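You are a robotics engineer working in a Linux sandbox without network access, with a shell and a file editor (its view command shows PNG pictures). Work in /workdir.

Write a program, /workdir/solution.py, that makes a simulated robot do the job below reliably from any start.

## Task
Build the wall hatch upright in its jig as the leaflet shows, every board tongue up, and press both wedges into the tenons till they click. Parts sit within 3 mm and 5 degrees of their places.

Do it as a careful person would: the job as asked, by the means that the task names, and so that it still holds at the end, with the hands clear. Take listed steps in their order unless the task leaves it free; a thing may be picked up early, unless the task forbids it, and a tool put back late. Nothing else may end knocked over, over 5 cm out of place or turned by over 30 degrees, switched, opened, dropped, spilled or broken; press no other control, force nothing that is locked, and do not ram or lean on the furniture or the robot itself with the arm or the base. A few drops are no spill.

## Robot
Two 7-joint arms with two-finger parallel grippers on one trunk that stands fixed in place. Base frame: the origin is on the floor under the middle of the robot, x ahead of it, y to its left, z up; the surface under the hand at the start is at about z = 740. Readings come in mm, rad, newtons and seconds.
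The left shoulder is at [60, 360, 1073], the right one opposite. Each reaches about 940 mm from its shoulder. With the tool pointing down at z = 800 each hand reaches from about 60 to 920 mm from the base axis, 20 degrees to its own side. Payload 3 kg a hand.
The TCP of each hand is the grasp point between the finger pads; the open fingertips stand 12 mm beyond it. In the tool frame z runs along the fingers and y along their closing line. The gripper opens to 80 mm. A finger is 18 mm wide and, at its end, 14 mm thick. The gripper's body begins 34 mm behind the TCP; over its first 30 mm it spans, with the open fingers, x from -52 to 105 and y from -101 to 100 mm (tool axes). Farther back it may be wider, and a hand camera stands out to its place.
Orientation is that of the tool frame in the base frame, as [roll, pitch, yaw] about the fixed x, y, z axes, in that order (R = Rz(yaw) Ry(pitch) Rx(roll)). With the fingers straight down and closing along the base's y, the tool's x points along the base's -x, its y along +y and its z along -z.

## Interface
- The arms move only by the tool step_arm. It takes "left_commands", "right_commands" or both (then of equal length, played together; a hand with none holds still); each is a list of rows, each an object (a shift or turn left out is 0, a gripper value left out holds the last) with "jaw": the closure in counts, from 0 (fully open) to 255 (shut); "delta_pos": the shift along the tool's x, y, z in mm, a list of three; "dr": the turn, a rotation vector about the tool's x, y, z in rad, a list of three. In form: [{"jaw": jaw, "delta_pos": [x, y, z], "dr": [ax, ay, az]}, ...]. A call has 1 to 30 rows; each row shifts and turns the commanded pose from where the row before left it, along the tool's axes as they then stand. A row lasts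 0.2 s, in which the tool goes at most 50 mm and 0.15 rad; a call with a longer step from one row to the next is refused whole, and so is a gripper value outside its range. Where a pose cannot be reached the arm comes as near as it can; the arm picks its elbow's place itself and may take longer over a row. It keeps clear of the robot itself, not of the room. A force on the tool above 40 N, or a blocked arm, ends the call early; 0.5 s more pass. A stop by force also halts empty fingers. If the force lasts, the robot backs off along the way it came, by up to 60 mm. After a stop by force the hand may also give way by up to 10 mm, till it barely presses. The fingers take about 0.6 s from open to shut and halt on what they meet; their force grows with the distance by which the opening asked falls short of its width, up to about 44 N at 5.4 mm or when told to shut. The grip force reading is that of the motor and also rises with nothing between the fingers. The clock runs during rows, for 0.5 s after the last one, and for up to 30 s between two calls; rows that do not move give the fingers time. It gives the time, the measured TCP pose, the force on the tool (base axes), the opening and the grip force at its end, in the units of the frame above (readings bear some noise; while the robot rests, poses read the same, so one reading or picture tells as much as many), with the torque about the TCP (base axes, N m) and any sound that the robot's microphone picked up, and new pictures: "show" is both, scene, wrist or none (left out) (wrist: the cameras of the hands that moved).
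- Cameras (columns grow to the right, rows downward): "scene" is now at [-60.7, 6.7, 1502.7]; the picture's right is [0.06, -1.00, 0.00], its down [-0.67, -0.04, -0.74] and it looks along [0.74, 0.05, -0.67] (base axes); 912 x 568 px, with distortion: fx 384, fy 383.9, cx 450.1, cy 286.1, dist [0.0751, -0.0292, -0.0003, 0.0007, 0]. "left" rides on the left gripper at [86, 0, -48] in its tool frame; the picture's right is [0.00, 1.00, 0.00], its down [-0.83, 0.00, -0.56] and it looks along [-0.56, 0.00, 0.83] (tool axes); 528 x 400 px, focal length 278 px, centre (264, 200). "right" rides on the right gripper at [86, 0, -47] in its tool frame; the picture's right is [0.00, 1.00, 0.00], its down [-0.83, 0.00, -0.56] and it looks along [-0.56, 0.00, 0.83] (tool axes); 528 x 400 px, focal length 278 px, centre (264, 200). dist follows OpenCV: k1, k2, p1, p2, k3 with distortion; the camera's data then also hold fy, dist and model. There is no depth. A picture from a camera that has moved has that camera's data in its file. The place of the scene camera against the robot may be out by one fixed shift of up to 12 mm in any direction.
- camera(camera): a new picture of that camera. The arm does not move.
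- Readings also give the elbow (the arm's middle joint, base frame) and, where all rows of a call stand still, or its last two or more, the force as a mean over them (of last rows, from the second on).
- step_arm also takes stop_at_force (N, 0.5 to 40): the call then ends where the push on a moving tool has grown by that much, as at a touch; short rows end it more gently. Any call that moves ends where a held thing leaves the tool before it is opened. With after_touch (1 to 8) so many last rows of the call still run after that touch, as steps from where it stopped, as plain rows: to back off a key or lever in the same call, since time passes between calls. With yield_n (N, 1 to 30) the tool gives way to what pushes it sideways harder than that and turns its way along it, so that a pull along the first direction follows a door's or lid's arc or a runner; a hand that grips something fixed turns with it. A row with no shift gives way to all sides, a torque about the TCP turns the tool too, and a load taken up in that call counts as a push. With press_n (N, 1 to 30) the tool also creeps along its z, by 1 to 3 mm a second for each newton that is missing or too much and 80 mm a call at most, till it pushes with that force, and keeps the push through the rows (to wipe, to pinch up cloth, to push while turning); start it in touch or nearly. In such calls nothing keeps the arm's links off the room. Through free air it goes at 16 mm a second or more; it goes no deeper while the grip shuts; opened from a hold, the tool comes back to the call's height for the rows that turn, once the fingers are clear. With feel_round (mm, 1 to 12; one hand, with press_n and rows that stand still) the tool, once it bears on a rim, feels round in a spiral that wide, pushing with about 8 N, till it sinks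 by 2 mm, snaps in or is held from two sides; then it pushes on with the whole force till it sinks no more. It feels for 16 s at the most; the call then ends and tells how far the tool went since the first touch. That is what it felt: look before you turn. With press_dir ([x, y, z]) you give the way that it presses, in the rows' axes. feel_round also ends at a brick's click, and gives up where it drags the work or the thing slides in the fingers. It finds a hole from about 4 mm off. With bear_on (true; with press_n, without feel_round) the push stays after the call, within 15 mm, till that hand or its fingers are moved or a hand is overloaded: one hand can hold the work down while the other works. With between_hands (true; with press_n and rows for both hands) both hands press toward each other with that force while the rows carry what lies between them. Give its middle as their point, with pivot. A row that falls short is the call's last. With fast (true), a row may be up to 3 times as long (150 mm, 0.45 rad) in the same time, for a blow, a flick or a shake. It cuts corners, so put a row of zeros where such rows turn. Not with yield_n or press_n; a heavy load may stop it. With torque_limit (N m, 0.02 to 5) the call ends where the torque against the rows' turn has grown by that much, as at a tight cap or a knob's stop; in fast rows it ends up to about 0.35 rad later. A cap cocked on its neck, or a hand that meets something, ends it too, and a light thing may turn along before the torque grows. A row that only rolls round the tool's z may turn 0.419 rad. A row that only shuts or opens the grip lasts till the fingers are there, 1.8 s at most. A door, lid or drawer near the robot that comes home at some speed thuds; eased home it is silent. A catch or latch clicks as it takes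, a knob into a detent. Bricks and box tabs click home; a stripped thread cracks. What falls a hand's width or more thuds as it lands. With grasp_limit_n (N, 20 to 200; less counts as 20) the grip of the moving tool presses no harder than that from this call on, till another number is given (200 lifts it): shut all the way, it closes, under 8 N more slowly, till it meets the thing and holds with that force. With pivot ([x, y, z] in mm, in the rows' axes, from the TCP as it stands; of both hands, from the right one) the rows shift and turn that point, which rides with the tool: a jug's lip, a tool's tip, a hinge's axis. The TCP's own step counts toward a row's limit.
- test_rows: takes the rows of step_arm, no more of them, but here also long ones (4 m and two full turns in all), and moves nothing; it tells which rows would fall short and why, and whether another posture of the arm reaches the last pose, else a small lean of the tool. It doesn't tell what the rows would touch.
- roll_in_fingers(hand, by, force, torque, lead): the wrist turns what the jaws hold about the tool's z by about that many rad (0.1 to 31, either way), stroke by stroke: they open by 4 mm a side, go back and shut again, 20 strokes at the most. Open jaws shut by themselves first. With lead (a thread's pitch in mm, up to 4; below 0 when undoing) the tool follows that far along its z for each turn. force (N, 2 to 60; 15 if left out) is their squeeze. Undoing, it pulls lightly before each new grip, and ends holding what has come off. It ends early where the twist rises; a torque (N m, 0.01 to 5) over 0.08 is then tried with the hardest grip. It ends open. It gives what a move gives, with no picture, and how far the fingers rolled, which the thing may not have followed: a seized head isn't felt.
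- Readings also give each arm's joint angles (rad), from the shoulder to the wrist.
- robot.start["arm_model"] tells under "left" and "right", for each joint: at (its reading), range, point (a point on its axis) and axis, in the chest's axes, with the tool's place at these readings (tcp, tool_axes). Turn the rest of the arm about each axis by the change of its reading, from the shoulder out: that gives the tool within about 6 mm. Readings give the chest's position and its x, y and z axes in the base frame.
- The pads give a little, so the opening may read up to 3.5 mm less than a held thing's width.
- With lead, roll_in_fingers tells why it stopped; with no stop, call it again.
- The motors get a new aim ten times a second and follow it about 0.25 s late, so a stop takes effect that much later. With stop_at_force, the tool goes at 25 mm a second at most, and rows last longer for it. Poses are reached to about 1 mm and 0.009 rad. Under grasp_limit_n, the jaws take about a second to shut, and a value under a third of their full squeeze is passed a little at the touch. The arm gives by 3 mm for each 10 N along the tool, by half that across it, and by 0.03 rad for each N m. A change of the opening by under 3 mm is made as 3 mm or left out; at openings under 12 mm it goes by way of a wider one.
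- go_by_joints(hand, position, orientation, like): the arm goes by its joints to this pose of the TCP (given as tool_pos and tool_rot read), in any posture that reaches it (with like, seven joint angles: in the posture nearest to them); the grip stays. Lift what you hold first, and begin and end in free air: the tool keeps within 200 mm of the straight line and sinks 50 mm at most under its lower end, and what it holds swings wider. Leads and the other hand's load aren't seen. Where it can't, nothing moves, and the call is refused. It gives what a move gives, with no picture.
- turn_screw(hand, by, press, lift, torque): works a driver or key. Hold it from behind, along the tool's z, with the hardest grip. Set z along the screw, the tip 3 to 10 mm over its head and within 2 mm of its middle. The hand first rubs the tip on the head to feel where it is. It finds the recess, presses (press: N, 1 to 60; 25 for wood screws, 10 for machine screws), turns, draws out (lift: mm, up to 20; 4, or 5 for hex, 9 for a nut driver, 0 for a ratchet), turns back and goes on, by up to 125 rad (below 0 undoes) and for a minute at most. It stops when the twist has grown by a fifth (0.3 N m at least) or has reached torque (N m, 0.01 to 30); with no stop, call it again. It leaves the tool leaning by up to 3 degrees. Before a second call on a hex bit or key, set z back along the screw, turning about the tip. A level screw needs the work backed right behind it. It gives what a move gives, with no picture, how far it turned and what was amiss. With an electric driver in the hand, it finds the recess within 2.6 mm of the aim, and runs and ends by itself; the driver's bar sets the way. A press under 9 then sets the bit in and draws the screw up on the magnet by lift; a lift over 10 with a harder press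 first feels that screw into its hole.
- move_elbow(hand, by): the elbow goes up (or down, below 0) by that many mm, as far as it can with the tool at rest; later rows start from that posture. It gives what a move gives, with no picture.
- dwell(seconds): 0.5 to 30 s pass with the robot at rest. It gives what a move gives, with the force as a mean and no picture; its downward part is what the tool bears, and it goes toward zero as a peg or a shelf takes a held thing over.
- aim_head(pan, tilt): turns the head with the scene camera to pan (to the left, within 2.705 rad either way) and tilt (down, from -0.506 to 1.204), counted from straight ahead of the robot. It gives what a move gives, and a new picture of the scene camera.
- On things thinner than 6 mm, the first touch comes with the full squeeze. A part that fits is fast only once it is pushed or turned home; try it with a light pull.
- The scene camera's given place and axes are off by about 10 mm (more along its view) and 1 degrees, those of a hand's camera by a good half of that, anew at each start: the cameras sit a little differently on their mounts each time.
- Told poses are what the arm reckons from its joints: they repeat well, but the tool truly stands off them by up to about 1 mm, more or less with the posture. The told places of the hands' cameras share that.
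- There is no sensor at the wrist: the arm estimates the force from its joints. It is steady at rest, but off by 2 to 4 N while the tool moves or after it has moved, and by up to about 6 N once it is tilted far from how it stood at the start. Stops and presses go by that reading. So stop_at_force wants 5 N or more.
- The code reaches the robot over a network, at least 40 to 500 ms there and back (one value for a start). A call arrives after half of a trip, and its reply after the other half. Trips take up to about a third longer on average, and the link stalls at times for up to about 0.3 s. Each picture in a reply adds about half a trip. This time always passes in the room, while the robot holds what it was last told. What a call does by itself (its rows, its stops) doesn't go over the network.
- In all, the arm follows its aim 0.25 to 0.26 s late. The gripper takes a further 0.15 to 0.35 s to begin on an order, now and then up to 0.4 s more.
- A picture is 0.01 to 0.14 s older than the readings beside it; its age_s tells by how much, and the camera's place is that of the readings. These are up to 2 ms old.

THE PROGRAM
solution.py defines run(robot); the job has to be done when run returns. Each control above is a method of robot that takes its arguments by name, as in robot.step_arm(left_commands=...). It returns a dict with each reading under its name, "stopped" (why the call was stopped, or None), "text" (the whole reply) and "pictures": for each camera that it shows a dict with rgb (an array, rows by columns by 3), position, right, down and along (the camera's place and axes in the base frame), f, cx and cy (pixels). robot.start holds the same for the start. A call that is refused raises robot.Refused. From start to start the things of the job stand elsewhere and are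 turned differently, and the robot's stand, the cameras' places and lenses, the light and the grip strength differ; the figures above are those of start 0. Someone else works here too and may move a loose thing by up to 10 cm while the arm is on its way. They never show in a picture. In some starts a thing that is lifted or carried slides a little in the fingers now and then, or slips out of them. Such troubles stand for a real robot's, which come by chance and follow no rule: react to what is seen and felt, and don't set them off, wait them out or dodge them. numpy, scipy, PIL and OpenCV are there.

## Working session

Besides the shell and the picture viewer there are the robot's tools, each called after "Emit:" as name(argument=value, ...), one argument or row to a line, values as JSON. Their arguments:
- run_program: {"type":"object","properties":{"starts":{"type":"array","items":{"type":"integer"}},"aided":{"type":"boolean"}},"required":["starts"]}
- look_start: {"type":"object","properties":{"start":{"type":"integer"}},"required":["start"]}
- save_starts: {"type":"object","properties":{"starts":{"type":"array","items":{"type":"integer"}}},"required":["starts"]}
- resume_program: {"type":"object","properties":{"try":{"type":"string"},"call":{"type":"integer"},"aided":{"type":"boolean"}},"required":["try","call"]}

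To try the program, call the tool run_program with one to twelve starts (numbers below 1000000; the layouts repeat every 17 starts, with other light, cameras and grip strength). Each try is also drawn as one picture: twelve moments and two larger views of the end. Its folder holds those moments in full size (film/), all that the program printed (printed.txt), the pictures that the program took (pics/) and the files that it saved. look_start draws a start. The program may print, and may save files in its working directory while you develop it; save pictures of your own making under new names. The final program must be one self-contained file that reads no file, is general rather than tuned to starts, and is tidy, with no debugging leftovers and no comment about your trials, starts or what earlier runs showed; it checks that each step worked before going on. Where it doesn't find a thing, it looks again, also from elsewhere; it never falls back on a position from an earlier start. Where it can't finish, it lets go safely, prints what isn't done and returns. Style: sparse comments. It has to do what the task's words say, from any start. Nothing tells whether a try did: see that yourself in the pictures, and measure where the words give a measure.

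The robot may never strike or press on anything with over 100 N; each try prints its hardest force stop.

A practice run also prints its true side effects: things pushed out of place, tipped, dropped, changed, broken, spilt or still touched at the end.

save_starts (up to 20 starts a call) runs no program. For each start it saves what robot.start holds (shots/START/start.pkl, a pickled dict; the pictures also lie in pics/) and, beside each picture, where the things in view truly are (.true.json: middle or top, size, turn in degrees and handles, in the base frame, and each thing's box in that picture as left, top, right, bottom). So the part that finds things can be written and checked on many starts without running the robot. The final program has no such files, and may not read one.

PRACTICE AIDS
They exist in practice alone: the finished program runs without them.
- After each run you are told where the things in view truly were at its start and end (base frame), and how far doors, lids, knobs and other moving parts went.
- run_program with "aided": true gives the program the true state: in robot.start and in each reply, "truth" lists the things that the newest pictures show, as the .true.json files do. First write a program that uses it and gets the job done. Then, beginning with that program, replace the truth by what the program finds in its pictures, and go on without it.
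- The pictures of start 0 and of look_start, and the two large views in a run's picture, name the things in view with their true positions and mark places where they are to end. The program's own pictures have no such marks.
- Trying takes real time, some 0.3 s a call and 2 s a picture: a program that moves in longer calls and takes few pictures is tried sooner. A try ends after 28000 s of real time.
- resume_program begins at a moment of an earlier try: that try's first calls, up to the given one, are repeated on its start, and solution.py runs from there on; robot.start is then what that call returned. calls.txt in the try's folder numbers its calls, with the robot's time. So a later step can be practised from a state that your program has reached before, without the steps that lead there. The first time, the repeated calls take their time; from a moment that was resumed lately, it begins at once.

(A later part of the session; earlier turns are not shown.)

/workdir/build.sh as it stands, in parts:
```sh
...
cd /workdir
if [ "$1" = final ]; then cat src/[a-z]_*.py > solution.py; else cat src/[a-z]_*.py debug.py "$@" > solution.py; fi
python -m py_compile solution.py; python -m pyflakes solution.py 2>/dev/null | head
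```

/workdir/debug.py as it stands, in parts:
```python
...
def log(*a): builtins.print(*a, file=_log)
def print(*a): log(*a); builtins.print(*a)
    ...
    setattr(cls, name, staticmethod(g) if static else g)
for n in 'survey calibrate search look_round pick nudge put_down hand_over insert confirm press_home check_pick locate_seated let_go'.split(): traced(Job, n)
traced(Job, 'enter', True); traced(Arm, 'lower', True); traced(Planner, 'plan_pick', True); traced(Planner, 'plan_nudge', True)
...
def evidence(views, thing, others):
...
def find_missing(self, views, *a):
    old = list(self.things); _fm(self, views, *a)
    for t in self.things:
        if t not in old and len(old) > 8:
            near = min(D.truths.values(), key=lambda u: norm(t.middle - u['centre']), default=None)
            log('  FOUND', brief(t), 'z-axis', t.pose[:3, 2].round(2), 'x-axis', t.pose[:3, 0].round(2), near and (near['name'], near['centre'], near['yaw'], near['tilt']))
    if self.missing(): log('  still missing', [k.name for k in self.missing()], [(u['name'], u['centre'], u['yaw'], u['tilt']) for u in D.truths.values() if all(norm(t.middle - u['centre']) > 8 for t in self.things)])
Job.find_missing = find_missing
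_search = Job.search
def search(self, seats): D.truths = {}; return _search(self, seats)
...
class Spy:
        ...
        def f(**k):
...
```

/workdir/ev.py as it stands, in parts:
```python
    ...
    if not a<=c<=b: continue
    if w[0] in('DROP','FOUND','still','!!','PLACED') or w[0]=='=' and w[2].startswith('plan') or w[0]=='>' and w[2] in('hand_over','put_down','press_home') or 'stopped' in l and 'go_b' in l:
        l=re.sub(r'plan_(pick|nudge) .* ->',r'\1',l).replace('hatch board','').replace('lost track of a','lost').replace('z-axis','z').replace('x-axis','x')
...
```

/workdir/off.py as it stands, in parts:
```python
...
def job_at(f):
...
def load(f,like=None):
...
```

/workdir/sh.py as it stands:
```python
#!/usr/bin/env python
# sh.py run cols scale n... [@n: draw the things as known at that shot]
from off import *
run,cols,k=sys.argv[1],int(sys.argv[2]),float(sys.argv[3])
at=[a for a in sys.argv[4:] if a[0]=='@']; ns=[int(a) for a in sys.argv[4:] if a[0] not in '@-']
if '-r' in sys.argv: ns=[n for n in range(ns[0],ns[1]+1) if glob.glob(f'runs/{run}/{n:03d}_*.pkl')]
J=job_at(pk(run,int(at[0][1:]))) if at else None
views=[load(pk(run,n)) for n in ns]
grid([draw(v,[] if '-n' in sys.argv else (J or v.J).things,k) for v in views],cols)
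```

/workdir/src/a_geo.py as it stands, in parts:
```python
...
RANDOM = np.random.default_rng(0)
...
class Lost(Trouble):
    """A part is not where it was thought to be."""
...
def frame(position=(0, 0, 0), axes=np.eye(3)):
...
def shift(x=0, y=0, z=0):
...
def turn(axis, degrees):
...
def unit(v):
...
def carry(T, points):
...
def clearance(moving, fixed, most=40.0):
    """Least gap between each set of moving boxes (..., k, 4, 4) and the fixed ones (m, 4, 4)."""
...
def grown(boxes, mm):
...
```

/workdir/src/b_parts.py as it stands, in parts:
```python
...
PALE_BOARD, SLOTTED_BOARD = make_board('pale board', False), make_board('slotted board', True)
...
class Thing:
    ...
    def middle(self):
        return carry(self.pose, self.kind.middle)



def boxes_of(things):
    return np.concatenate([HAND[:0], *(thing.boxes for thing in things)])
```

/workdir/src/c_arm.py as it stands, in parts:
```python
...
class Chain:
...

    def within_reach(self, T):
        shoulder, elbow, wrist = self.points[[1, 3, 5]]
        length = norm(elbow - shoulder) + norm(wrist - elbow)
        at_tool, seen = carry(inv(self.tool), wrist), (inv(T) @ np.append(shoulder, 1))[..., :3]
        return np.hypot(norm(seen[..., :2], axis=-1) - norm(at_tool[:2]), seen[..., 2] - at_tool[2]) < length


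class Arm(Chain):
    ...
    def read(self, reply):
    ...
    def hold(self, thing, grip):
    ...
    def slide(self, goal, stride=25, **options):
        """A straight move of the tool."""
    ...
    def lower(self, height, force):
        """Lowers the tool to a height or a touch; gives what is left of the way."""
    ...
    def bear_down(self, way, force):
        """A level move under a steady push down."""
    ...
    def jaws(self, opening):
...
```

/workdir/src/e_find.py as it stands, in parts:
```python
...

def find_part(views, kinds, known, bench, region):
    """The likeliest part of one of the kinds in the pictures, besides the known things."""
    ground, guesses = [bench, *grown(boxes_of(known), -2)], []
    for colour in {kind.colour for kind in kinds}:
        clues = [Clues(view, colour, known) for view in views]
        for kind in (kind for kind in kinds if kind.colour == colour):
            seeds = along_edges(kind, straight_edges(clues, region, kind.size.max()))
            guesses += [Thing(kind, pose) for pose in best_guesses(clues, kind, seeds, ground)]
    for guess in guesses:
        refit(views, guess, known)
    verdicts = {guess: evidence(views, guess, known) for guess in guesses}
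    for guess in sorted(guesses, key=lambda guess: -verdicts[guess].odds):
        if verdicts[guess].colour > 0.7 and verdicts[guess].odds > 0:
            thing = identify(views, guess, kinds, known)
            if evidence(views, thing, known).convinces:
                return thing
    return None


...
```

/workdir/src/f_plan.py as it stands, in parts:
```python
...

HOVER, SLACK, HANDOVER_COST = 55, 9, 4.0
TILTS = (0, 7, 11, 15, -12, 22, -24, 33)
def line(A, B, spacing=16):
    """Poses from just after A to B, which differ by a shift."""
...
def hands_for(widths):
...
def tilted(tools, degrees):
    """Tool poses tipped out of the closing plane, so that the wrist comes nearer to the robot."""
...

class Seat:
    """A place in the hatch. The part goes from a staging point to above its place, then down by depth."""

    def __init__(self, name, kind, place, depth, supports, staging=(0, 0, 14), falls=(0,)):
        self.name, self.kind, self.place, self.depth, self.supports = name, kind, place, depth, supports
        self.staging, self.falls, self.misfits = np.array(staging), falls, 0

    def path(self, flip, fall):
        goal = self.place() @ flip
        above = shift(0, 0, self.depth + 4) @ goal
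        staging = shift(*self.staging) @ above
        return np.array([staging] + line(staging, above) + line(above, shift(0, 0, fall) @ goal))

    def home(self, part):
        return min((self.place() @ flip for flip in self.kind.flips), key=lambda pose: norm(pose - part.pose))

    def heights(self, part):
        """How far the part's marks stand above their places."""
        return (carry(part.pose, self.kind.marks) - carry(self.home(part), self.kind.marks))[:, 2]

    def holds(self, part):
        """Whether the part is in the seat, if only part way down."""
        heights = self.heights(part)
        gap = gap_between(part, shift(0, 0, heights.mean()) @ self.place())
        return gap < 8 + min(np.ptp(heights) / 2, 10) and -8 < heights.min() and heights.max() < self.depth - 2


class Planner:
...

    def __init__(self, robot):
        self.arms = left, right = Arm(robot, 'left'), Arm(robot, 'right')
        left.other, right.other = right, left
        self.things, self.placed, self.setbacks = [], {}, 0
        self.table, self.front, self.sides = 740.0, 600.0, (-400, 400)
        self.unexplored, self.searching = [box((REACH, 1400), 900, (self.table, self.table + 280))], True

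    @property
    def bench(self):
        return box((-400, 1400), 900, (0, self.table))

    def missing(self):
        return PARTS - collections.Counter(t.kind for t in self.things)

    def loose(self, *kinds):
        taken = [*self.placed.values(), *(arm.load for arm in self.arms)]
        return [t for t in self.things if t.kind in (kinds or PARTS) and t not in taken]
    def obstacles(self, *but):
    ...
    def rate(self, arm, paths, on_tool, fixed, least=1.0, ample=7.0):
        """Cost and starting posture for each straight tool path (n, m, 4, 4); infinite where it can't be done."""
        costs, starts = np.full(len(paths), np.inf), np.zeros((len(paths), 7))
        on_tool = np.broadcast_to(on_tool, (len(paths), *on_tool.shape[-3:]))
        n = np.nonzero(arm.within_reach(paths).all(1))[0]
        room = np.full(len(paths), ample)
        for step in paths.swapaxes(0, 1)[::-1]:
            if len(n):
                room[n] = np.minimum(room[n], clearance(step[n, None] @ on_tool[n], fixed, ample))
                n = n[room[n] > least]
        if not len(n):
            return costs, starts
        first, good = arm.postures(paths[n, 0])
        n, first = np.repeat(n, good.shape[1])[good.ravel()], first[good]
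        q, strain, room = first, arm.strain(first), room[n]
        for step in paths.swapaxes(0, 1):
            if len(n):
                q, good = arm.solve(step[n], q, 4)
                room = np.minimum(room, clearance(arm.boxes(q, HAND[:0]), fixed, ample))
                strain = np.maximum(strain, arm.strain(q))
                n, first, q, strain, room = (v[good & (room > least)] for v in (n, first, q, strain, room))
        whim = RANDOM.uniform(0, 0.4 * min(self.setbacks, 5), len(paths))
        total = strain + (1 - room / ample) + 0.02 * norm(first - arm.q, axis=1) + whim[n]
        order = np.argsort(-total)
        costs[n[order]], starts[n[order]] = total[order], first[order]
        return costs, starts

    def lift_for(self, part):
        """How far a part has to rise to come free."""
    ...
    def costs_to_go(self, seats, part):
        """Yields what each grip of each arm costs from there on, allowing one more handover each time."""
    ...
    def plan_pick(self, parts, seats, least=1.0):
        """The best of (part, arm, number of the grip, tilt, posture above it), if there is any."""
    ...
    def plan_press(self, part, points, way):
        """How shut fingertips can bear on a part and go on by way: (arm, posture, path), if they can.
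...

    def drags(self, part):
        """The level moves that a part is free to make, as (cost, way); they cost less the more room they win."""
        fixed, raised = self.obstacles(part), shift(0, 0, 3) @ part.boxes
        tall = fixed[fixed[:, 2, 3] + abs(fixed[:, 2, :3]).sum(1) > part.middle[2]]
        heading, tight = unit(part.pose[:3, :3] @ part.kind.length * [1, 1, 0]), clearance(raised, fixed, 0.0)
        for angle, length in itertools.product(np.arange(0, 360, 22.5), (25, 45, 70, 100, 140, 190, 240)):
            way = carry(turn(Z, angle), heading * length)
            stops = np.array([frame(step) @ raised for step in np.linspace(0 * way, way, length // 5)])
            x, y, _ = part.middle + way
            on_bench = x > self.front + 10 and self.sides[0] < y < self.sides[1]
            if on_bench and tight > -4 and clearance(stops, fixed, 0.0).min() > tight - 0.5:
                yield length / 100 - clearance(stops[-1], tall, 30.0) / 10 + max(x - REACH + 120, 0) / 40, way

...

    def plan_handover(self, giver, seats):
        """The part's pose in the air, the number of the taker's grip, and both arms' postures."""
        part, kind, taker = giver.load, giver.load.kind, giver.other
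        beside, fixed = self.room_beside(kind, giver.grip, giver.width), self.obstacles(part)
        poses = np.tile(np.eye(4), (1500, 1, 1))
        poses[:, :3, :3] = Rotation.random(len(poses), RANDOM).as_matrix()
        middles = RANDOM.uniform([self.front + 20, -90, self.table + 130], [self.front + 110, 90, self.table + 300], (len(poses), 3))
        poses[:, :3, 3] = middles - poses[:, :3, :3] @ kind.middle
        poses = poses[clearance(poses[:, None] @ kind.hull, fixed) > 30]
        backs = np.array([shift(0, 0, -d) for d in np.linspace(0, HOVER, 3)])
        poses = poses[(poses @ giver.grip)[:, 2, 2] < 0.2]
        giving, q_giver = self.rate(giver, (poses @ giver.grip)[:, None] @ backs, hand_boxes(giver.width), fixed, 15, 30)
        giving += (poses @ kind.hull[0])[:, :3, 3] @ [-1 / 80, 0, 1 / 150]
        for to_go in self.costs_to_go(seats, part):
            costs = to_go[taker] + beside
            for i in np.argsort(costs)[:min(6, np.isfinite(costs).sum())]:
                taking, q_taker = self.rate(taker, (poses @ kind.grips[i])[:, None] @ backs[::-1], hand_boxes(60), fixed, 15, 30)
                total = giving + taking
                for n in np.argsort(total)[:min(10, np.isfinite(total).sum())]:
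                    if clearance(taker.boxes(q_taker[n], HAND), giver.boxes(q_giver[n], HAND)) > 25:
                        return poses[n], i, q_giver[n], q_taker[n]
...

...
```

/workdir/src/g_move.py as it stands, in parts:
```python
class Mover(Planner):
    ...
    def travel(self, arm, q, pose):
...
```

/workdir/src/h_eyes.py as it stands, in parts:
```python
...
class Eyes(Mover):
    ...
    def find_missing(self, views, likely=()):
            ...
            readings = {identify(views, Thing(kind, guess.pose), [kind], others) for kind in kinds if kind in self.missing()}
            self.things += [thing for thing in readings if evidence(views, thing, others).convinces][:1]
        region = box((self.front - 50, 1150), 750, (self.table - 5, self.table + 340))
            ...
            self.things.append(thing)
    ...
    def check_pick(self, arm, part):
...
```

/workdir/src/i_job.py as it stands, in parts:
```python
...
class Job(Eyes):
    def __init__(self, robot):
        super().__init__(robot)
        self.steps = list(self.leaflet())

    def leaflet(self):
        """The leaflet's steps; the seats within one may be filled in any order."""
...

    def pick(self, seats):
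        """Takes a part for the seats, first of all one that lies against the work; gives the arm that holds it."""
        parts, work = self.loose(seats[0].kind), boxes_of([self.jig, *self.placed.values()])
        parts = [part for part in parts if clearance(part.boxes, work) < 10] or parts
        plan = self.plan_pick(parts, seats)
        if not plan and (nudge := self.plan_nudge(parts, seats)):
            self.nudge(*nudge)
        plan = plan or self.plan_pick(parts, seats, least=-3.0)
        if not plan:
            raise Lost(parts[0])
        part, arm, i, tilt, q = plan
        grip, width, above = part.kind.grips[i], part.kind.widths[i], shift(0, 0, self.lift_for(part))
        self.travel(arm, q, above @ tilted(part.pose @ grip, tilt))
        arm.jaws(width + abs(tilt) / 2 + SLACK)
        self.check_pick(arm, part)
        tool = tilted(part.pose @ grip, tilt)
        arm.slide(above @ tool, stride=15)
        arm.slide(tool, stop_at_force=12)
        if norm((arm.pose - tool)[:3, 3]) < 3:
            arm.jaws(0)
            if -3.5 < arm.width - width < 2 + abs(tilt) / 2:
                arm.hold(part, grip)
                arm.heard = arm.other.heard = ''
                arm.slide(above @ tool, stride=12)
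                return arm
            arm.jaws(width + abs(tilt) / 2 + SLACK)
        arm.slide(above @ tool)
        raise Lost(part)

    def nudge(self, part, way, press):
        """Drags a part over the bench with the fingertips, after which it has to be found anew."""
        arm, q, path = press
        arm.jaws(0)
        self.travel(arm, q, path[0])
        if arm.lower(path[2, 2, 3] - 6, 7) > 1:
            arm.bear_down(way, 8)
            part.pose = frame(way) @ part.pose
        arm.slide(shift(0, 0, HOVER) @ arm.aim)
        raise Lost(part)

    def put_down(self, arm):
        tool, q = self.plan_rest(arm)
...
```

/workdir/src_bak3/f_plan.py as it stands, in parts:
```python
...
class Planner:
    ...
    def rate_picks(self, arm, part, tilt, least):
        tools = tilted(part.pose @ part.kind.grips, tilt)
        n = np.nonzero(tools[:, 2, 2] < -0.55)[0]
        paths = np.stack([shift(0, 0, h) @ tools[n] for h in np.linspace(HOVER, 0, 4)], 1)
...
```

```bash
cd /workdir && for s in 2 4 5; do echo == $s; ./ev.py 021_start$s | tail -22 | cut -c1-170; done
```

```text
== 2
= 1048 pick None
!! 1048 pick Lost lost pale board
FOUND pale board[954.9 -243. 747.3] z [0.99 0.12 0. ] x [-0. -0. 1.] ('pale ', [959.0, -242.0, 746.0], -84.0, 90)
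= 1059 pick None
= 1059 nudge None
= 1059 pick None
!! 1059 pick Lost lost pale board
FOUND pale board[955.5 -243.3 746.8] z [0.99 0.11 0.03] x [0.03 0. -1. ] ('pale ', [959.0, -242.0, 746.0], -84.0, 90)
= 1068 pick None
= 1068 nudge None
= 1068 pick None
!! 1068 pick Lost lost pale board
FOUND pale board[955.9 -242.7 746.2] z [0.99 0.11 0.02] x [-0.02 0. 1. ] ('pale ', [959.0, -242.0, 746.0], -84.0, 90)
= 1077 pick None
= 1077 nudge None
= 1077 pick None
!! 1077 pick Lost lost pale board
FOUND pale board[955.8 -243.1 746.2] z [0.99 0.11 0.03] x [-0.03 -0. 1. ] ('pale ', [959.0, -242.0, 746.0], -84.0, 90)
= 1087 pick None
= 1087 nudge None
= 1087 pick None
!! 1087 pick Lost lost pale board
== 4
still missing ['slotted board'] [('pale ', [943.0, -199.0, 746.0], -78.0, 90), ('leaflet', [1048.0, 310.0, 873.0], -87.0, 0), ('wedge pack', [1155.0, -580.0, 760.0], -99.
still missing ['slotted board'] [('pale ', [943.0, -199.0, 746.0], -78.0, 90), ('leaflet', [1048.0, 310.0, 873.0], -87.0, 0), ('wedge pack', [1155.0, -580.0, 760.0], -99.
still missing ['slotted board'] [('pale ', [943.0, -199.0, 746.0], -78.0, 90), ('leaflet', [1048.0, 310.0, 873.0], -87.0, 0), ('wedge pack', [1155.0, -580.0, 760.0], -99.
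still missing ['slotted board'] [('pale ', [943.0, -199.0, 746.0], -78.0, 90), ('leaflet', [1048.0, 310.0, 873.0], -87.0, 0), ('wedge pack', [1155.0, -580.0, 760.0], -99.
still missing ['slotted board'] [('pale ', [943.0, -199.0, 746.0], -78.0, 90), ('leaflet', [1048.0, 310.0, 873.0], -87.0, 0), ('wedge pack', [1155.0, -580.0, 760.0], -99.
still missing ['slotted board'] [('pale ', [943.0, -199.0, 746.0], -78.0, 90), ('leaflet', [1048.0, 310.0, 873.0], -87.0, 0), ('wedge pack', [1155.0, -580.0, 760.0], -99.
still missing ['slotted board'] [('pale ', [943.0, -199.0, 746.0], -78.0, 90), ('leaflet', [1048.0, 310.0, 873.0], -87.0, 0), ('wedge pack', [1155.0, -580.0, 760.0], -99.
still missing ['slotted board'] [('pale ', [943.0, -199.0, 746.0], -78.0, 90), ('leaflet', [1048.0, 310.0, 873.0], -87.0, 0), ('wedge pack', [1155.0, -580.0, 760.0], -99.
still missing ['slotted board'] [('pale ', [943.0, -199.0, 746.0], -78.0, 90), ('leaflet', [1048.0, 310.0, 873.0], -87.0, 0), ('wedge pack', [1155.0, -580.0, 760.0], -99.
still missing ['slotted board'] [('pale ', [943.0, -199.0, 746.0], -78.0, 90), ('leaflet', [1048.0, 310.0, 873.0], -87.0, 0), ('wedge pack', [1155.0, -580.0, 760.0], -99.
still missing ['slotted board'] [('pale ', [943.0, -199.0, 746.0], -78.0, 90), ('leaflet', [1048.0, 310.0, 873.0], -87.0, 0), ('wedge pack', [1155.0, -580.0, 760.0], -99.
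still missing ['slotted board'] [('pale ', [943.0, -199.0, 746.0], -78.0, 90), ('leaflet', [1048.0, 310.0, 873.0], -87.0, 0), ('wedge pack', [1155.0, -580.0, 760.0], -99.
still missing ['slotted board'] [('pale ', [943.0, -199.0, 746.0], -78.0, 90), ('leaflet', [1048.0, 310.0, 873.0], -87.0, 0), ('wedge pack', [1155.0, -580.0, 760.0], -99.
still missing ['slotted board'] [('pale ', [943.0, -199.0, 746.0], -78.0, 90), ('leaflet', [1048.0, 310.0, 873.0], -87.0, 0), ('wedge pack', [1155.0, -580.0, 760.0], -99.
still missing ['slotted board'] [('pale ', [943.0, -199.0, 746.0], -78.0, 90), ('leaflet', [1048.0, 310.0, 873.0], -87.0, 0), ('wedge pack', [1155.0, -580.0, 760.0], -99.
still missing ['slotted board'] [('pale ', [943.0, -199.0, 746.0], -78.0, 90), ('leaflet', [1048.0, 310.0, 873.0], -87.0, 0), ('wedge pack', [1155.0, -580.0, 760.0], -99.
still missing ['slotted board'] [('pale ', [943.0, -199.0, 746.0], -78.0, 90), ('leaflet', [1048.0, 310.0, 873.0], -87.0, 0), ('wedge pack', [1155.0, -580.0, 760.0], -99.
still missing ['slotted board'] [('pale ', [943.0, -199.0, 746.0], -78.0, 90), ('leaflet', [1048.0, 310.0, 873.0], -87.0, 0), ('wedge pack', [1155.0, -580.0, 760.0], -99.
still missing ['slotted board'] [('pale ', [943.0, -199.0, 746.0], -78.0, 90), ('leaflet', [1048.0, 310.0, 873.0], -87.0, 0), ('wedge pack', [1155.0, -580.0, 760.0], -99.
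still missing ['slotted board'] [('pale ', [943.0, -199.0, 746.0], -78.0, 90), ('leaflet', [1048.0, 310.0, 873.0], -87.0, 0), ('wedge pack', [1155.0, -580.0, 760.0], -99.
still missing ['slotted board'] [('pale ', [943.0, -199.0, 746.0], -78.0, 90), ('leaflet', [1048.0, 310.0, 873.0], -87.0, 0), ('wedge pack', [1155.0, -580.0, 760.0], -99.
!! 1503 search Unfinishable can not find the slotted board
== 5
= 860 pick None
= 860 nudge [slotted board[896.9 -187.2 746.5] [24.6 4.6 0. ] [right . .]]
!! 866 nudge Lost lost slotted board
FOUND slotted board[918.2 -183.3 746.4] z [-0.19 0.98 0.03] x [-0.01 0.03 -1. ] ('slotted ', [918.0, -181.0, 746.0], -169.0, 90)
= 876 pick None
= 876 nudge [slotted board[918.2 -183.3 746.4] [-24.6 -4.6 0. ] [right . .]]
!! 882 nudge Lost lost slotted board
FOUND slotted board[897.8 -188.9 746.1] z [-0.18 0.98 0.04] x [-0.01 0.04 -1. ] ('slotted ', [897.0, -186.0, 746.0], -169.0, 90)
= 892 pick None
= 892 nudge [slotted board[897.8 -188.9 746.1] [24.6 4.5 0. ] [right . .]]
!! 897 nudge Lost lost slotted board
FOUND slotted board[923.4 -184.6 746.8] z [-0.18 0.98 0.03] x [0.01 -0.03 1. ] ('slotted ', [923.0, -182.0, 746.0], -169.0, 90)
= 906 pick None
= 906 nudge [slotted board[923.4 -184.6 746.8] [-24.6 -4.5 0. ] [right . .]]
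!! 912 nudge Lost lost slotted board
FOUND slotted board[905.2 -188.8 746.4] z [-0.18 0.98 0.03] x [-0.01 0.03 -1. ] ('slotted ', [904.0, -186.0, 746.0], -170.0, 90)
= 921 pick None
= 921 nudge [slotted board[905.2 -188.8 746.4] [-24.5 5.2 0. ] [right . .]]
!! 927 nudge Lost lost slotted board
FOUND slotted board[785. 0.1 948.2] z [0.02 -0. -1. ] x [1. -0. 0.02] ('pale ', [785.0, 0.0, 915.0], -90.0, 0)
= 939 pick [slotted board[785. 0.1 948.2] left 261 0 ..5]
!! 943 check_pick Lost lost slotted board
```

```bash
cd /workdir && export OMP_NUM_THREADS=1 OPENBLAS_NUM_THREADS=1; ls runs/021_start2/10[45]*.pkl; ./sh.py 021_start2 2 1.2 1050 1059 -r; cp v/a.png v/b.png; ./ev.py 021_start2 700 900 | cut -c1-170 | head -40; ./ev.py 021_start4 380 560 | cut -c1-170 | head -40
```

```text
runs/021_start2/1042_right.pkl
runs/021_start2/1045_right.pkl
runs/021_start2/1048_right.pkl
runs/021_start2/104_left.pkl
runs/021_start2/1050_right.pkl
runs/021_start2/1053_right.pkl
runs/021_start2/1057_right.pkl
runs/021_start2/1059_right.pkl
FOUND pale board[706.7 -346.2 766.1] z [0.99 0.05 0.09] x [-0.09 -0. 1. ] ('pale ', [710.0, -346.0, 766.0], -87.0, 90)
= 703 pick None
= 703 nudge [pale board[706.7 -346.2 766.1] [-52. 46.9 0. ] [right . .]]
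!! 708 nudge Lost lost pale board
FOUND pale board[661.7 -302.3 765.5] z [0.99 0.1 0.04] x [0.04 0. -1. ] ('pale ', [664.0, -302.0, 766.0], -85.0, 90)
= 719 pick [pale board[661.7 -302.3 765.5] right 398 0 ..5]
> 731 hand_over right [board 4]
PLACED board 4 [-0.3 0. 0.1 -0.1 0.2 0. ] cpu 320
= 780 pick [slotted board[745.2 -305.5 765.8] right 103 0 ..5]
PLACED board 5 [0.1 0.2 -0.1 0.1 -0.3 0. ] cpu 331
= 821 pick None
= 821 nudge None
= 821 pick None
!! 821 pick Lost lost pale board
FOUND pale board[934. -199.8 746.7] z [0.99 0.13 0.03] x [0.03 0. -1. ] ('pale ', [937.0, -199.0, 746.0], -83.0, 90)
= 831 pick None
= 831 nudge None
= 831 pick None
!! 831 pick Lost lost pale board
FOUND pale board[933.6 -199.7 747.3] z [0.99 0.12 0.04] x [-0.04 0. 1. ] ('pale ', [937.0, -199.0, 746.0], -83.0, 90)
= 839 pick None
= 839 nudge None
= 839 pick None
!! 839 pick Lost lost pale board
FOUND pale board[934.3 -199.8 746.3] z [0.99 0.13 0.02] x [0.02 0. -1. ] ('pale ', [937.0, -199.0, 746.0], -83.0, 90)
= 851 pick None
= 851 nudge None
= 851 pick None
!! 851 pick Lost lost pale board
FOUND pale board[934. -199.9 746.6] z [0.99 0.13 0.02] x [0.02 -0. -1. ] ('pale ', [937.0, -199.0, 746.0], -83.0, 90)
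= 864 pick None
= 864 nudge None
= 864 pick None
!! 864 pick Lost lost pale board
FOUND pale board[934. -199.4 746.2] z [0.99 0.12 0.02] x [0.02 0. -1. ] ('pale ', [937.0, -199.0, 746.0], -83.0, 90)
= 877 pick None
= 877 nudge None
= 877 pick None
!! 877 pick Lost lost pale board
FOUND pale board[934.1 -200. 745.9] z [0.99 0.13 0.02] x [0.02 0. -1. ] ('pale ', [937.0, -199.0, 746.0], -83.0, 90)
PLACED board 1 [0.5 -0. -0.5 -0. 0.3 -0. ] cpu 161
FOUND pale board[848.3 -301.4 767. ] z [0.99 -0.12 0.02] x [-0.02 0. 1. ] ('pale ', [852.0, -300.0, 766.0], -97.0, 90)
FOUND pale board[721.7 -245.5 784.4] z [0.5 -0.85 0.18] x [-0.39 -0.03 0.92] ('pale ', [724.0, -247.0, 785.0], -146.0, 78)
= 394 pick [pale board[795.6 -306.5 764.1] right 86 0 ..5]
DROP 406 pale board[803. -288. 883.7]
!! 406 insert Lost lost pale board
FOUND pale board[688.2 -219.2 765.1] z [1. 0.03 0.02] x [-0.02 0.19 0.98] ('pale ', [691.0, -218.0, 765.0], -89.0, 90)
FOUND pale board[779.4 -294.9 767.2] z [-1. 0.03 0.04] x [0.04 -0. 1. ] ('pale ', [777.0, -293.0, 766.0], -92.0, 90)
= 419 pick [pale board[688.2 -219.2 765.1] right 304 0 ..5]
PLACED board 2 [0.3 0.1 0.2 0.2 -0.4 -0.1] cpu 201
= 457 pick [pale board[848.4 -301.4 766.7] right 327 0 ..5]
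DROP 467 pale board[845.8 -305.7 828.1]
!! 467 insert Lost lost pale board
FOUND pale board[848.9 -300.2 766.5] z [0.99 -0.08 0.06] x [0.06 -0. -1. ] ('pale ', [852.0, -300.0, 766.0], -95.0, 90)
= 478 pick [pale board[848.9 -300.2 766.5] right 411 0 ..5]
PLACED board 3 [-0.4 -0.1 -0.2 -0.1 0.2 0.1] cpu 220
= 515 pick [pale board[894.5 -306.4 765.8] right 88 15 ..5]
DROP 532 pale board[900.3 -194.9 1019.3]
!! 532 insert Lost lost pale board
FOUND pale board[784.2 -1.3 912.8] z [0.02 0. 1. ] x [1. -0.01 -0.02] ('pale ', [785.0, -1.0, 879.0], -90.0, 0)
PLACED board 4 [-2.4 0. 0.2 0. 0.7 -0.2] cpu 242
= 555 pick [slotted board[745.6 -306.1 766.4] right 237 7 ..5]
```

View /workdir/v/b.png

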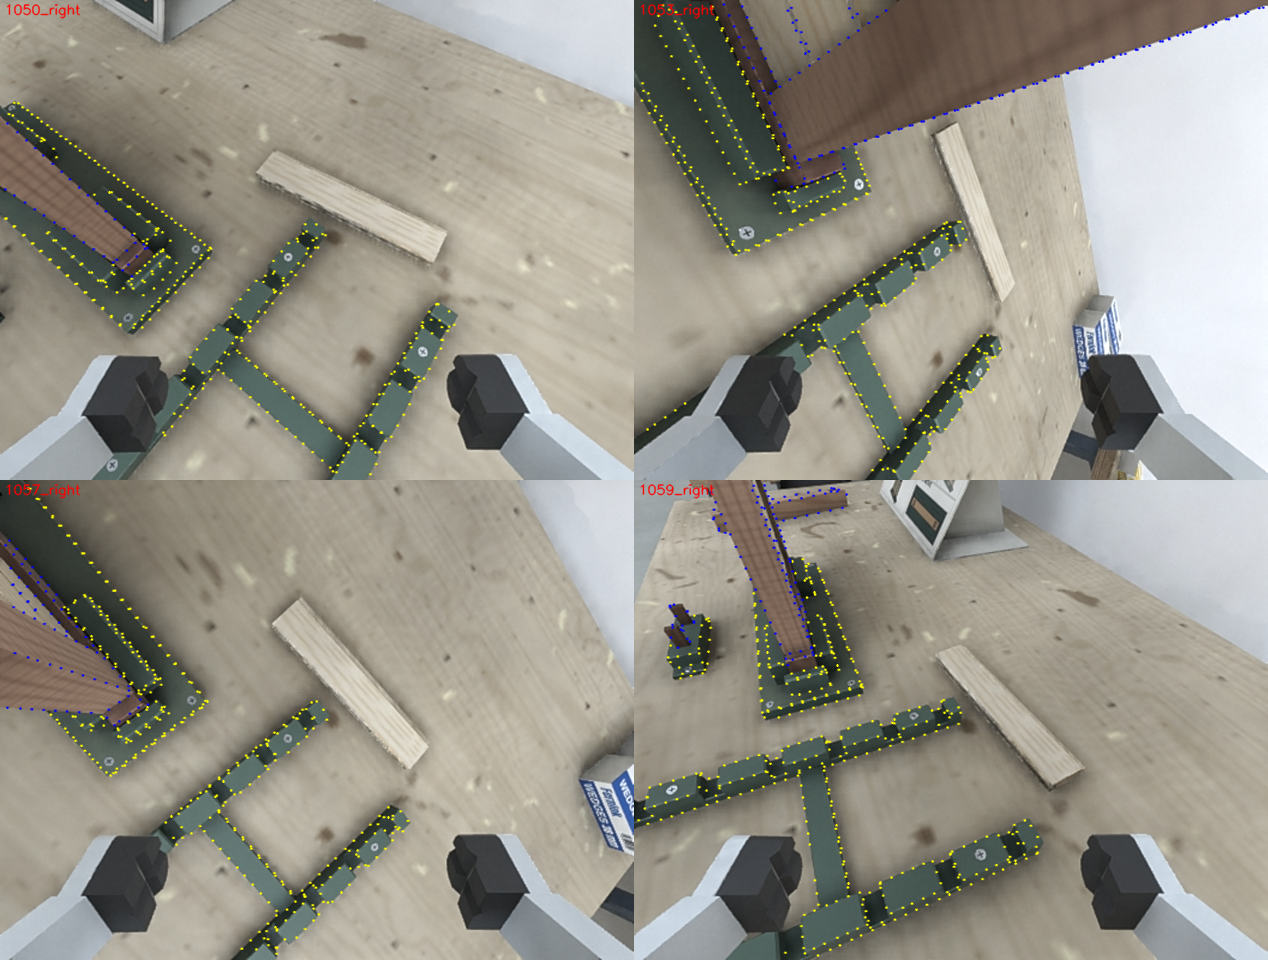

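```bash
cd /workdir && grep -l -i "resum" *.py *.txt *.sh 2>/dev/null; cat tools.py | head -40; cat t30.py; cat t31.py | head -30; ls runs/021_start2 | grep -v pkl; head -5 runs/021_start2/calls.txt; wc -l runs/021_start2/calls.txt; tail -3 runs/021_start2/calls.txt; cat mem.txt | head
```

```text
import numpy as np, pickle, cv2, sys, glob
np.set_printoptions(precision=2, suppress=True, linewidth=200)
def source(names=None):
    return ''.join(open(f).read() for f in sorted(glob.glob('/workdir/src/[a-y]_*.py')) if names is None or f.split('/')[-1][0] in names)
def scene_proj(p,P):
    C=np.array([p['right'],p['down'],p['along']]).T
    q=(P-np.array(p['position']))@C; xy=q[:,:2]/q[:,2:]
    if 'dist' in p:
        r2=(xy**2).sum(1,keepdims=True); d=p['dist']; xy=xy*(1+d[0]*r2+d[1]*r2*r2)
    return xy*p['f']+[p['cx'],p['cy']], q[:,2]>20
CUBE=np.array([[x,y,z] for x in(-1,1) for y in(-1,1) for z in(-1,1)],float)
def draw_boxes(im,p,boxes,k=2,col=(255,0,0)):
    for B in boxes:
        uv,ok=scene_proj(p,CUBE@B[:3,:3].T+B[:3,3])
        for i in range(8):
            for j in range(i):
                if bin(i^j).count('1')==1 and ok[i] and ok[j]: cv2.line(im,tuple((uv[i]*k).astype(int).tolist()),tuple((uv[j]*k).astype(int).tolist()),col,1,cv2.LINE_AA)
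from off import *
J=job_at(sorted(glob.glob('runs/020_start3/3*.pkl'))[-1])
J.accept(J.steps[4][0], J.loose()[-1])
seats=J.steps[5]; parts=J.loose(PALE_BOARD)
def tm(f,*a):
    t=time.time(); r=f(*a); print(f.__name__,'%.1fs'%(time.time()-t)); return r
r=tm(J.plan_pick,parts,seats); print(r and (r[0].middle,r[1].name,r[2:4],six(r[0].kind.grips[r[2]])))
for k in range(2):
    J.setbacks=k
    r=tm(J.plan_nudge,parts[1:],seats); print(r and (r[0].middle,r[1],r[2][0].name,six(r[2][2][2])))
r=tm(J.plan_nudge,parts[:1],seats); print(r and (r[0].middle,r[1],r[2][0].name,six(r[2][2][2])))
# lying wedges
J=job_at(sorted(glob.glob('runs/020_start6/5*.pkl'))[0]); print(list(J.placed), J.missing())
rng=np.random.default_rng(1)
def lying(x,y,yaw,flank,z=None):
    z=J.table if z is None else z
    P=shift(x,y,z+2.5)@turn(Z,yaw)@turn(X,85.5) if flank else shift(x,y,z+6.5)@turn(Z,yaw)@turn(Y,90)
    return Thing(WEDGE,P@shift(0,0,-19))
seats=J.steps[-1]
for x,y,yaw,fl,z in [(768,-2,90,0,J.table+12)]+[(rng.uniform(600,900),rng.uniform(-220,220),rng.uniform(0,360),rng.integers(2),None) for _ in range(22)]:
    w=lying(x,y,yaw,fl,z)
    if z is None and clearance(w.boxes,boxes_of(J.things))<0: continue
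    J.things.append(w); t=time.time()
    r=J.plan_pick([w],seats)
    if r: print(np.round([x,y,yaw,fl]),'pick',r[1].name,r[3],WEDGE.depths[r[2]],'%.1fs'%(time.time()-t))
    else:
        r=J.plan_nudge([w],seats); print(np.round([x,y,yaw,fl]),'nudge',r and (r[1],r[2][0].name,r[2][2][2][:3,2]),'%.1fs'%(time.time()-t))
    J.things.remove(w)
for to_go in J.costs_to_go(seats,J.loose(WEDGE)[0]): print([np.isfinite(v).sum() for v in to_go.values()])
from off import *
J=job_at(sorted(glob.glob('runs/020_start6/5*.pkl'))[0])
def lying(x,y,yaw,flank,z=None):
    z=J.table if z is None else z
    P=shift(x,y,z+2.5)@turn(Z,yaw)@turn(X,85.5) if flank else shift(x,y,z+6.5)@turn(Z,yaw)@turn(Y,90)
    return Thing(WEDGE,P@shift(0,0,-19))
print(J.jig.pose[:3,3],J.table,J.placed['bottom rail'].pose[:3,3],[round(b[0,3]-b[0,0]) for b in J.unexplored])
for c in [(768,-2,90,0,J.table+12),(857,159,316,0)]:
    w=lying(*c); J.things.append(w)
    D=list(J.drags(w)); print(len(D),sorted(D,key=lambda d:d[0])[:3], clearance(w.boxes,J.obstacles(w)))
    spots=top_spots(w,w.middle[None]); print(spots)
    draws=np.array(list(itertools.product(range(0,360,10),both((0,10,20,35,50)),both((0,4,7)))))
    tools=np.array([frame(spots[0]) @ turn(Z, yaw) @ turn(Y, 180 + lean) @ shift(offset, 0, -12) for yaw,lean,offset in draws])
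    cl=clearance(tools[:,None]@hand_boxes(0),J.obstacles(w)); print((cl>1).sum(),len(cl),draws[cl>1][:10])
    for arm in J.arms:
        paths=np.stack([shift(0,0,h)@tools for h in (55,20,0)],1)
        c,_=J.rate(arm,paths,hand_boxes(0),J.obstacles(w)); print(arm.name,np.isfinite(c).sum(),draws[np.argsort(c)[:4]].tolist())
    J.things.remove(w)
calls.txt
film
film.png
log.txt
pics
printed.txt
solution.py
1 1.8 s go_by_joints
2 3.4 s go_by_joints
3 4.5 s aim_head
4 6.8 s go_by_joints
5 8.7 s go_by_joints
1117 runs/021_start2/calls.txt
1115 2168.2 s camera
1116 2179.1 s go_by_joints
1117 2182.1 s go_by_joints
20:16:01 0 0
20:16:16 0 0
20:16:31 0 0
20:16:46 0 0
20:17:01 12 472.216 111.492
20:17:16 12 499.228 120.876
20:17:31 24 1050.8 157.16
20:17:46 24 1154.87 158.756
20:18:01 24 1314.15 158.756
20:18:16 24 1365.41 182.652
```

```bash
cd /workdir && cp -r src src_bak4 && python - <<'EOF'
import re
def sub(f,a,b,n=1):
    s=open(f).read(); assert s.count(a)>=1,(f,a); assert n!=1 or s.count(a)==1,(f,a,s.count(a)); open(f,'w').write(s.replace(a,b))
def between(f,a,b,new):
    s=open(f).read(); i=s.index(a); j=s.index(b,i); open(f,'w').write(s[:i]+new+s[j:])

sub('src/c_arm.py','''    def within_reach(self, T):
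''','''    def spare_reach(self, T):
''')
sub('src/c_arm.py','''        return np.hypot(norm(seen[..., :2], axis=-1) - norm(at_tool[:2]), seen[..., 2] - at_tool[2]) < length''',
'''        return length - np.hypot(norm(seen[..., :2], axis=-1) - norm(at_tool[:2]), seen[..., 2] - at_tool[2])''')
sub('src/f_plan.py','arm.within_reach(paths).all(1)','arm.spare_reach(paths).min(1) > 0')

sub('src/d_fit.py','''    @property
    def refutes(self):''','''    def proves(self, kind):
        """Whether it is enough for a part that was not known to be there."""
        return self.convinces and self.odds > 40 + kind.size.max() / 2 and self.long_edges > 0.42 and self.colour > 0.8

    @property
    def refutes(self):''')
sub('src/e_find.py','''            if evidence(views, thing, known).convinces:
                return thing
''','''            if evidence(views, thing, known).proves(thing.kind):
                return levelled(thing)
''')
sub('src/e_find.py','''def find_part(views''','''def levelled(thing):
    """Takes out a slight roll about the long axis, which the pictures tell poorly."""
    core = thing.pose @ thing.kind.core
    roll = (np.degrees(np.arctan2(core[2, 1], core[2, 0])) + 45) % 90 - 45
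    if abs(roll) < 7 and abs(core[2, 2]) < 0.5:
        thing.pose = core @ turn(Z, roll) @ inv(thing.kind.core)
    return thing


def find_part(views''')
sub('src/h_eyes.py','if evidence(views, thing, others).convinces][:1]','if evidence(views, thing, others).proves(thing.kind)][:1]')

sub('src/b_parts.py','''        return carry(self.pose, self.kind.middle)



''','''        return carry(self.pose, self.kind.middle)

    @property
    def span(self):
        """The way from one end to the other."""
        return self.pose[:3, :3] @ (self.kind.length * self.kind.size)

    @contextlib.contextmanager
    def imagined_at(self, pose):
        before, self.pose = self.pose, pose
        yield
        self.pose = before


''')

sub('src/f_plan.py','''class Seat:''','''def dragged(part, share, way):
    """The poses that a part goes through when it is drawn along by a point, at a share of its length from the middle."""
    held, steps = part.middle + share * part.span, np.linspace(0, 1, 2 + int(norm(way) / 8))
    start = np.arctan2(np.cross(way, share * part.span) @ Z, way @ part.span * share) if share else 0
    swings = 2 * np.arctan(np.tan(start / 2) * np.exp(-steps * norm(way) / norm(part.span))) - start
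    moves = np.tile(np.eye(4), (len(steps), 1, 1))
    moves[:, :3, :3], moves[:, :3, 3] = Rotation.from_rotvec(np.outer(swings, Z)).as_matrix(), held + np.outer(steps, way)
    return moves @ frame(-held) @ part.pose


class Seat:''')
between('src/f_plan.py','    def drags(self, part):','    def plan_handover','''    def hardship(self, part, to_go):
        """About how many mm of reach and room the easiest of the useful grips on a part lacks."""
        tools, lack = part.pose @ part.kind.grips, np.inf
        for arm in self.arms:
            lack = np.minimum(lack, np.where(np.isfinite(to_go[arm]), np.maximum(SPARE_REACH - arm.spare_reach(tools), 0), np.inf))
        n = np.nonzero((tools[:, 2, 2] < -0.55) & (part.kind.widths < 50))[0]
        if len(n):
            room = clearance(tools[n, None] @ hands_for(part.kind.widths[n]), self.obstacles(part), 4.0)
            lack[n] += 4 * (4 - room)
        return lack[n].min(initial=200)

    def drags(self, part, count):
        """Yields some level moves that a part is free to make, as (share, way, pose after it)."""
        fixed, raised = self.obstacles(part), grown(part.kind.hull[:1], -min(3, part.kind.size.min() / 4))
        tight = min(clearance(shift(0, 0, 2) @ part.pose @ raised, fixed), 0)
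        for _ in range(count):
            heading = (X, Y, unit(part.span * [1, 1, 0]))[RANDOM.integers(3)]
            angle = RANDOM.choice([0, 180, RANDOM.uniform(0, 360)])
            share, way = RANDOM.choice([0, 0, 0.4, -0.4]), carry(turn(Z, angle), heading) * RANDOM.uniform(20, 280)
            poses = dragged(part, share, way)
            x, y, _ = (poses @ part.kind.hull[0])[:, :3, 3].T
            free = clearance(shift(0, 0, 2) @ poses[:, None] @ raised, fixed, 0.0) > tight - 0.5
            free[1:] &= ((x > self.front + 10) & (self.sides[0] < y) & (y < self.sides[1]))[1:]
            last = np.cumprod(free).sum() - 1
            if last > 1:
                yield share, way * last / (len(poses) - 1), poses[last]

    def plan_nudge(self, parts, seats):
        """A drag of one of the parts, or of a neighbour, that leads toward a grip on one: (part, pose after it, way, press)."""
        *_, to_go = self.costs_to_go(seats, parts[0])

        def rated(moved, count):
            for share, way, pose in list(self.drags(moved, count)):
                with moved.imagined_at(pose):
                    cost = min(self.hardship(part, to_go) for part in parts) + norm(way) / 20 + 15 * (moved not in parts)
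                yield [cost + RANDOM.uniform(0, 3 * self.setbacks), moved, share, way, pose]

        near = [t for t in self.loose() if clearance(t.boxes, boxes_of(parts)) < 30]
        options = [option for thing in near for option in rated(thing, 240 // len(near))]
        for option in sorted(options, key=lambda option: -norm(option[3]) * RANDOM.random())[:20]:
            with option[1].imagined_at(option[4]):
                option[0] = min([option[0]] + [cost + 20 for cost, *_ in rated(option[1], 25)])
        for _, part, share, way, pose in sorted(options, key=lambda option: option[0])[:30]:
            spot = part.middle + share * part.span - unit(way) * np.median(part.kind.size) / 6
            if press := self.plan_press(part, spot + np.outer((0, -0.07, 0.07), part.span * np.sign(share or 1)), way):
                return part, pose, way, press
        return None

''')
sub('src/f_plan.py',"HOVER, SLACK, HANDOVER_COST = 55, 9, 4.0","HOVER, SLACK, SPARE_REACH, HANDOVER_COST = 55, 9, 45, 4.0")
sub('src/f_plan.py'," & (part.kind.widths < 50))[0]",")[0]")
sub('src/f_plan.py',"np.nonzero((tools[:, 2, 2] < -0.55))[0]","np.nonzero(tools[:, 2, 2] < -0.55)[0]")

between('src/i_job.py','    def pick(self, seats):','    def put_down','''    def pick(self, seats):
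        """Takes a part for the seats, first of all one that lies against the work; gives the arm that holds it."""
        parts, work = self.loose(seats[0].kind), boxes_of([self.jig, *self.placed.values()])
        parts = [part for part in parts if clearance(part.boxes, work) < 10] or parts
        for squeeze in (0, 4)[:1 + self.setbacks % 2]:
            if self.fumbles < 3 and (plan := self.plan_pick(parts, seats, 1.0 - squeeze)):
                return self.grasp(*plan, SLACK - squeeze)
        self.fumbles = 0
        plan = self.plan_nudge(parts, seats)
        if plan:
            self.nudge(*plan)
        raise Lost(plan[0] if plan else parts[0])

    def grasp(self, part, arm, i, tilt, q, slack):
        grip, width, above = part.kind.grips[i], part.kind.widths[i], shift(0, 0, self.lift_for(part))
        self.travel(arm, q, above @ tilted(part.pose @ grip, tilt))
        arm.jaws(width + abs(tilt) / 2 + slack)
        self.check_pick(arm, part)
        tool = tilted(part.pose @ grip, tilt)
        arm.slide(above @ tool, stride=15)
        arm.slide(tool, stop_at_force=12)
        self.fumbles += 1
        if norm((arm.pose - tool)[:3, 3]) < 3:
            arm.jaws(0)
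            if -3.5 < arm.width - width < 2 + abs(tilt) / 2:
                arm.hold(part, grip)
                arm.heard = arm.other.heard = ''
                self.lift(arm, above @ tool)
                self.fumbles = 0
                return arm
            arm.jaws(width + abs(tilt) / 2 + slack)
        arm.slide(above @ tool)
        raise Lost(part)

    def lift(self, arm, top):
        """Lifts the load; from the edge of the arm's reach it is also drawn in, where there is room."""
        clear, drawn_in = shift(0, 0, 18) @ arm.aim, shift(-min(arm.load.middle[0] - self.jig.middle[0], 100)) @ top
        gaps = clearance(np.array([clear, *line(clear, drawn_in, 6)])[:, None] @ arm.on_tool, self.obstacles(arm.load))
        if (top - drawn_in)[0, 3] > 40 and gaps.min() > 4:
            arm.slide(clear, stride=9)
            top = drawn_in
        arm.slide(top, stride=12)

    def nudge(self, part, pose, way, press):
        """Drags a part over the bench with the fingertips."""
        arm, q, path = press
        arm.jaws(0)
        self.travel(arm, q, path[0])
        if arm.lower(path[2, 2, 3] - 8, 7) > 1:
            arm.bear_down(way, 7)
            part.pose = pose
        arm.slide(shift(0, 0, HOVER) @ arm.aim)

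''')
sub('src/i_job.py',"self.steps = list(self.leaflet())","self.steps, self.fumbles = list(self.leaflet()), 0")
sub('debug.py',"look_round pick nudge","look_round grasp nudge")
sub('debug.py',"_search = Job.search",'''_nudge = Job.nudge
def nudge(self, part, pose, way, press):
    log('  NUDGE from', part.middle.round(), unit(part.span).round(2), 'press', press[2][2][:3, 3].round(), press[2][2][:3, 2].round(2), 'way', way.round(), 'to', carry(pose, part.kind.middle).round(), unit(Thing(part.kind, pose).span).round(2)); _nudge(self, part, pose, way, press)
Job.nudge = nudge
_search = Job.search''')
sub('debug.py',"'z-axis', t.pose[:3, 2].round(2), 'x-axis', t.pose[:3, 0].round(2)","'span', unit(t.span).round(2), 'up', t.pose[2, :3].round(2)")
sub('ev.py',"'DROP','FOUND'","'DROP','NUDGE','FOUND'")
EOF
cat > t32.py <<'EOF'
from off import *
def last(run,n): return [f for f in sorted(glob.glob(f'runs/{run}/*.pkl'),key=lambda f:int(f.split('/')[-1].split('_')[0])) if int(f.split('/')[-1].split('_')[0])<=n][-1]
def flat(kind,x,y,z,yaw): return Thing(kind,shift(x,y,z)@turn(Z,yaw)@turn(Y,90)@frame(-kind.middle))
def trial(run,n,thing):
    J=job_at(last(run,n)); J.things=[t for t in J.things if t.kind is not thing.kind or t in J.placed.values()]+[thing]
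    seats=next(s for s in J.steps if s[0].name not in J.placed); seats[0].kind=thing.kind
    print('==',run,thing.middle.round(),unit(thing.span),J.front,J.sides)
    for k in range(5):
        J.setbacks=k+1; t=time.time()
        r=J.plan_pick([thing],seats); *_,tg=J.costs_to_go(seats,thing)
        if r: print('  pick',r[1].name,r[3],'hardship %.0f'%J.hardship(thing,tg)); return
        r=J.plan_nudge([thing],seats)
        if not r: print('  none'); continue
        print('  hardship %.0f'%J.hardship(thing,tg),'drag',r[0].kind.name,r[2].round(),'press',r[3][2][2][:3,3].round(),r[3][2][2][:3,2],end=' '); r[0].pose=r[1]; print('->',r[0].middle.round(),unit(r[0].span),'%.1fs'%(time.time()-t))
if __name__=='__main__':
    trial('021_start2',1059,flat(PALE_BOARD,956,-242,746,6))
    trial('021_start2',1059,flat(PALE_BOARD,934,-199,746,7))
    trial('021_start2',1059,flat(PALE_BOARD,985,-291,746,0))
    trial('021_start2',1059,flat(PALE_BOARD,1020,-291,746,0))
    trial('021_start2',1059,flat(PALE_BOARD,890,-300,765,0))
    trial('021_start5',892,flat(SLOTTED_BOARD,898,-188,746,101))
    trial('021_start1',721,flat(PALE_BOARD,703,-289,766,0))
EOF
export OMP_NUM_THREADS=1 OPENBLAS_NUM_THREADS=1; python t32.py
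```

```text
== 021_start2 [ 956. -242.  746.] [-0.1   0.99  0.  ] 612.0 [-540.  540.]
  none
  none
  none
  none
  none
== 021_start2 [ 934. -199.  746.] [-0.12  0.99  0.  ] 612.0 [-540.  540.]
  hardship 136 drag pale board [-12. -78.   0.] press [ 946. -288.  767.] [ 0.62  0.16 -0.77] -> [ 929. -276.  746.] [-0.04  1.    0.  ] 7.9s
  hardship 121 drag pale board [  1. -34.   0.] press [ 928. -270.  767.] [ 0.64 -0.01 -0.77] -> [ 930. -310.  746.] [-0.04  1.    0.  ] 7.2s
  hardship 121 drag pale board [ -0. -14.   0.] press [ 930. -304.  767.] [ 0.62 -0.17 -0.77] -> [ 930. -324.  746.] [-0.04  1.    0.  ] 7.1s
  hardship 121 drag pale board [  -0. -173.    0.] press [ 930. -318.  767.] [ 0.64 -0.03 -0.77] -> [ 930. -496.  746.] [-0.04  1.    0.  ] 6.5s
  hardship 117 drag pale board [-127.    6.    0.] press [ 935. -482.  767.] [ 0.64 -0.03 -0.77] -> [ 804. -491.  746.] [-0.04  1.    0.  ] 6.1s
== 021_start2 [ 985. -291.  746.] [0. 1. 0.] 612.0 [-540.  540.]
  none
  none
  none
  none
  none
== 021_start2 [1020. -291.  746.] [0. 1. 0.] 612.0 [-540.  540.]
  none
  none
  none
  none
  none
== 021_start2 [ 890. -300.  765.] [0. 1. 0.] 612.0 [-540.  540.]
  pick right 11 hardship 76
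== 021_start5 [ 898. -188.  746.] [-0.98 -0.19  0.  ] 612.0 [-540.  536.]
  hardship 108 drag slotted board [-41.   0.   0.] press [ 886. -197.  762.] [ 0.33  0.55 -0.77] -> [ 857. -188.  746.] [-0.98 -0.19  0.  ] 5.8s
  hardship 45 drag slotted board [-62.  13.   0.] press [ 783. -205.  764.] [ 0.  0. -1.] -> [ 797. -183.  746.] [-1.   -0.09  0.  ] 6.1s
  hardship 20 drag slotted board [-149.  -13.    0.] press [ 805. -179.  766.] [ 0.17  0.3  -0.94] -> [ 648. -196.  746.] [-1.   -0.09  0.  ] 6.1s
  pick right 0 hardship 1
== 021_start1 [ 703. -289.  766.] [0. 1. 0.] 612.0 [-536.  540.]
  hardship 39 drag pale board [-40.   0.   0.] press [ 709. -289.  785.] [ 0.  0. -1.] -> [ 663. -289.  766.] [0. 1. 0.] 7.3s
  pick right 0 hardship 0
```

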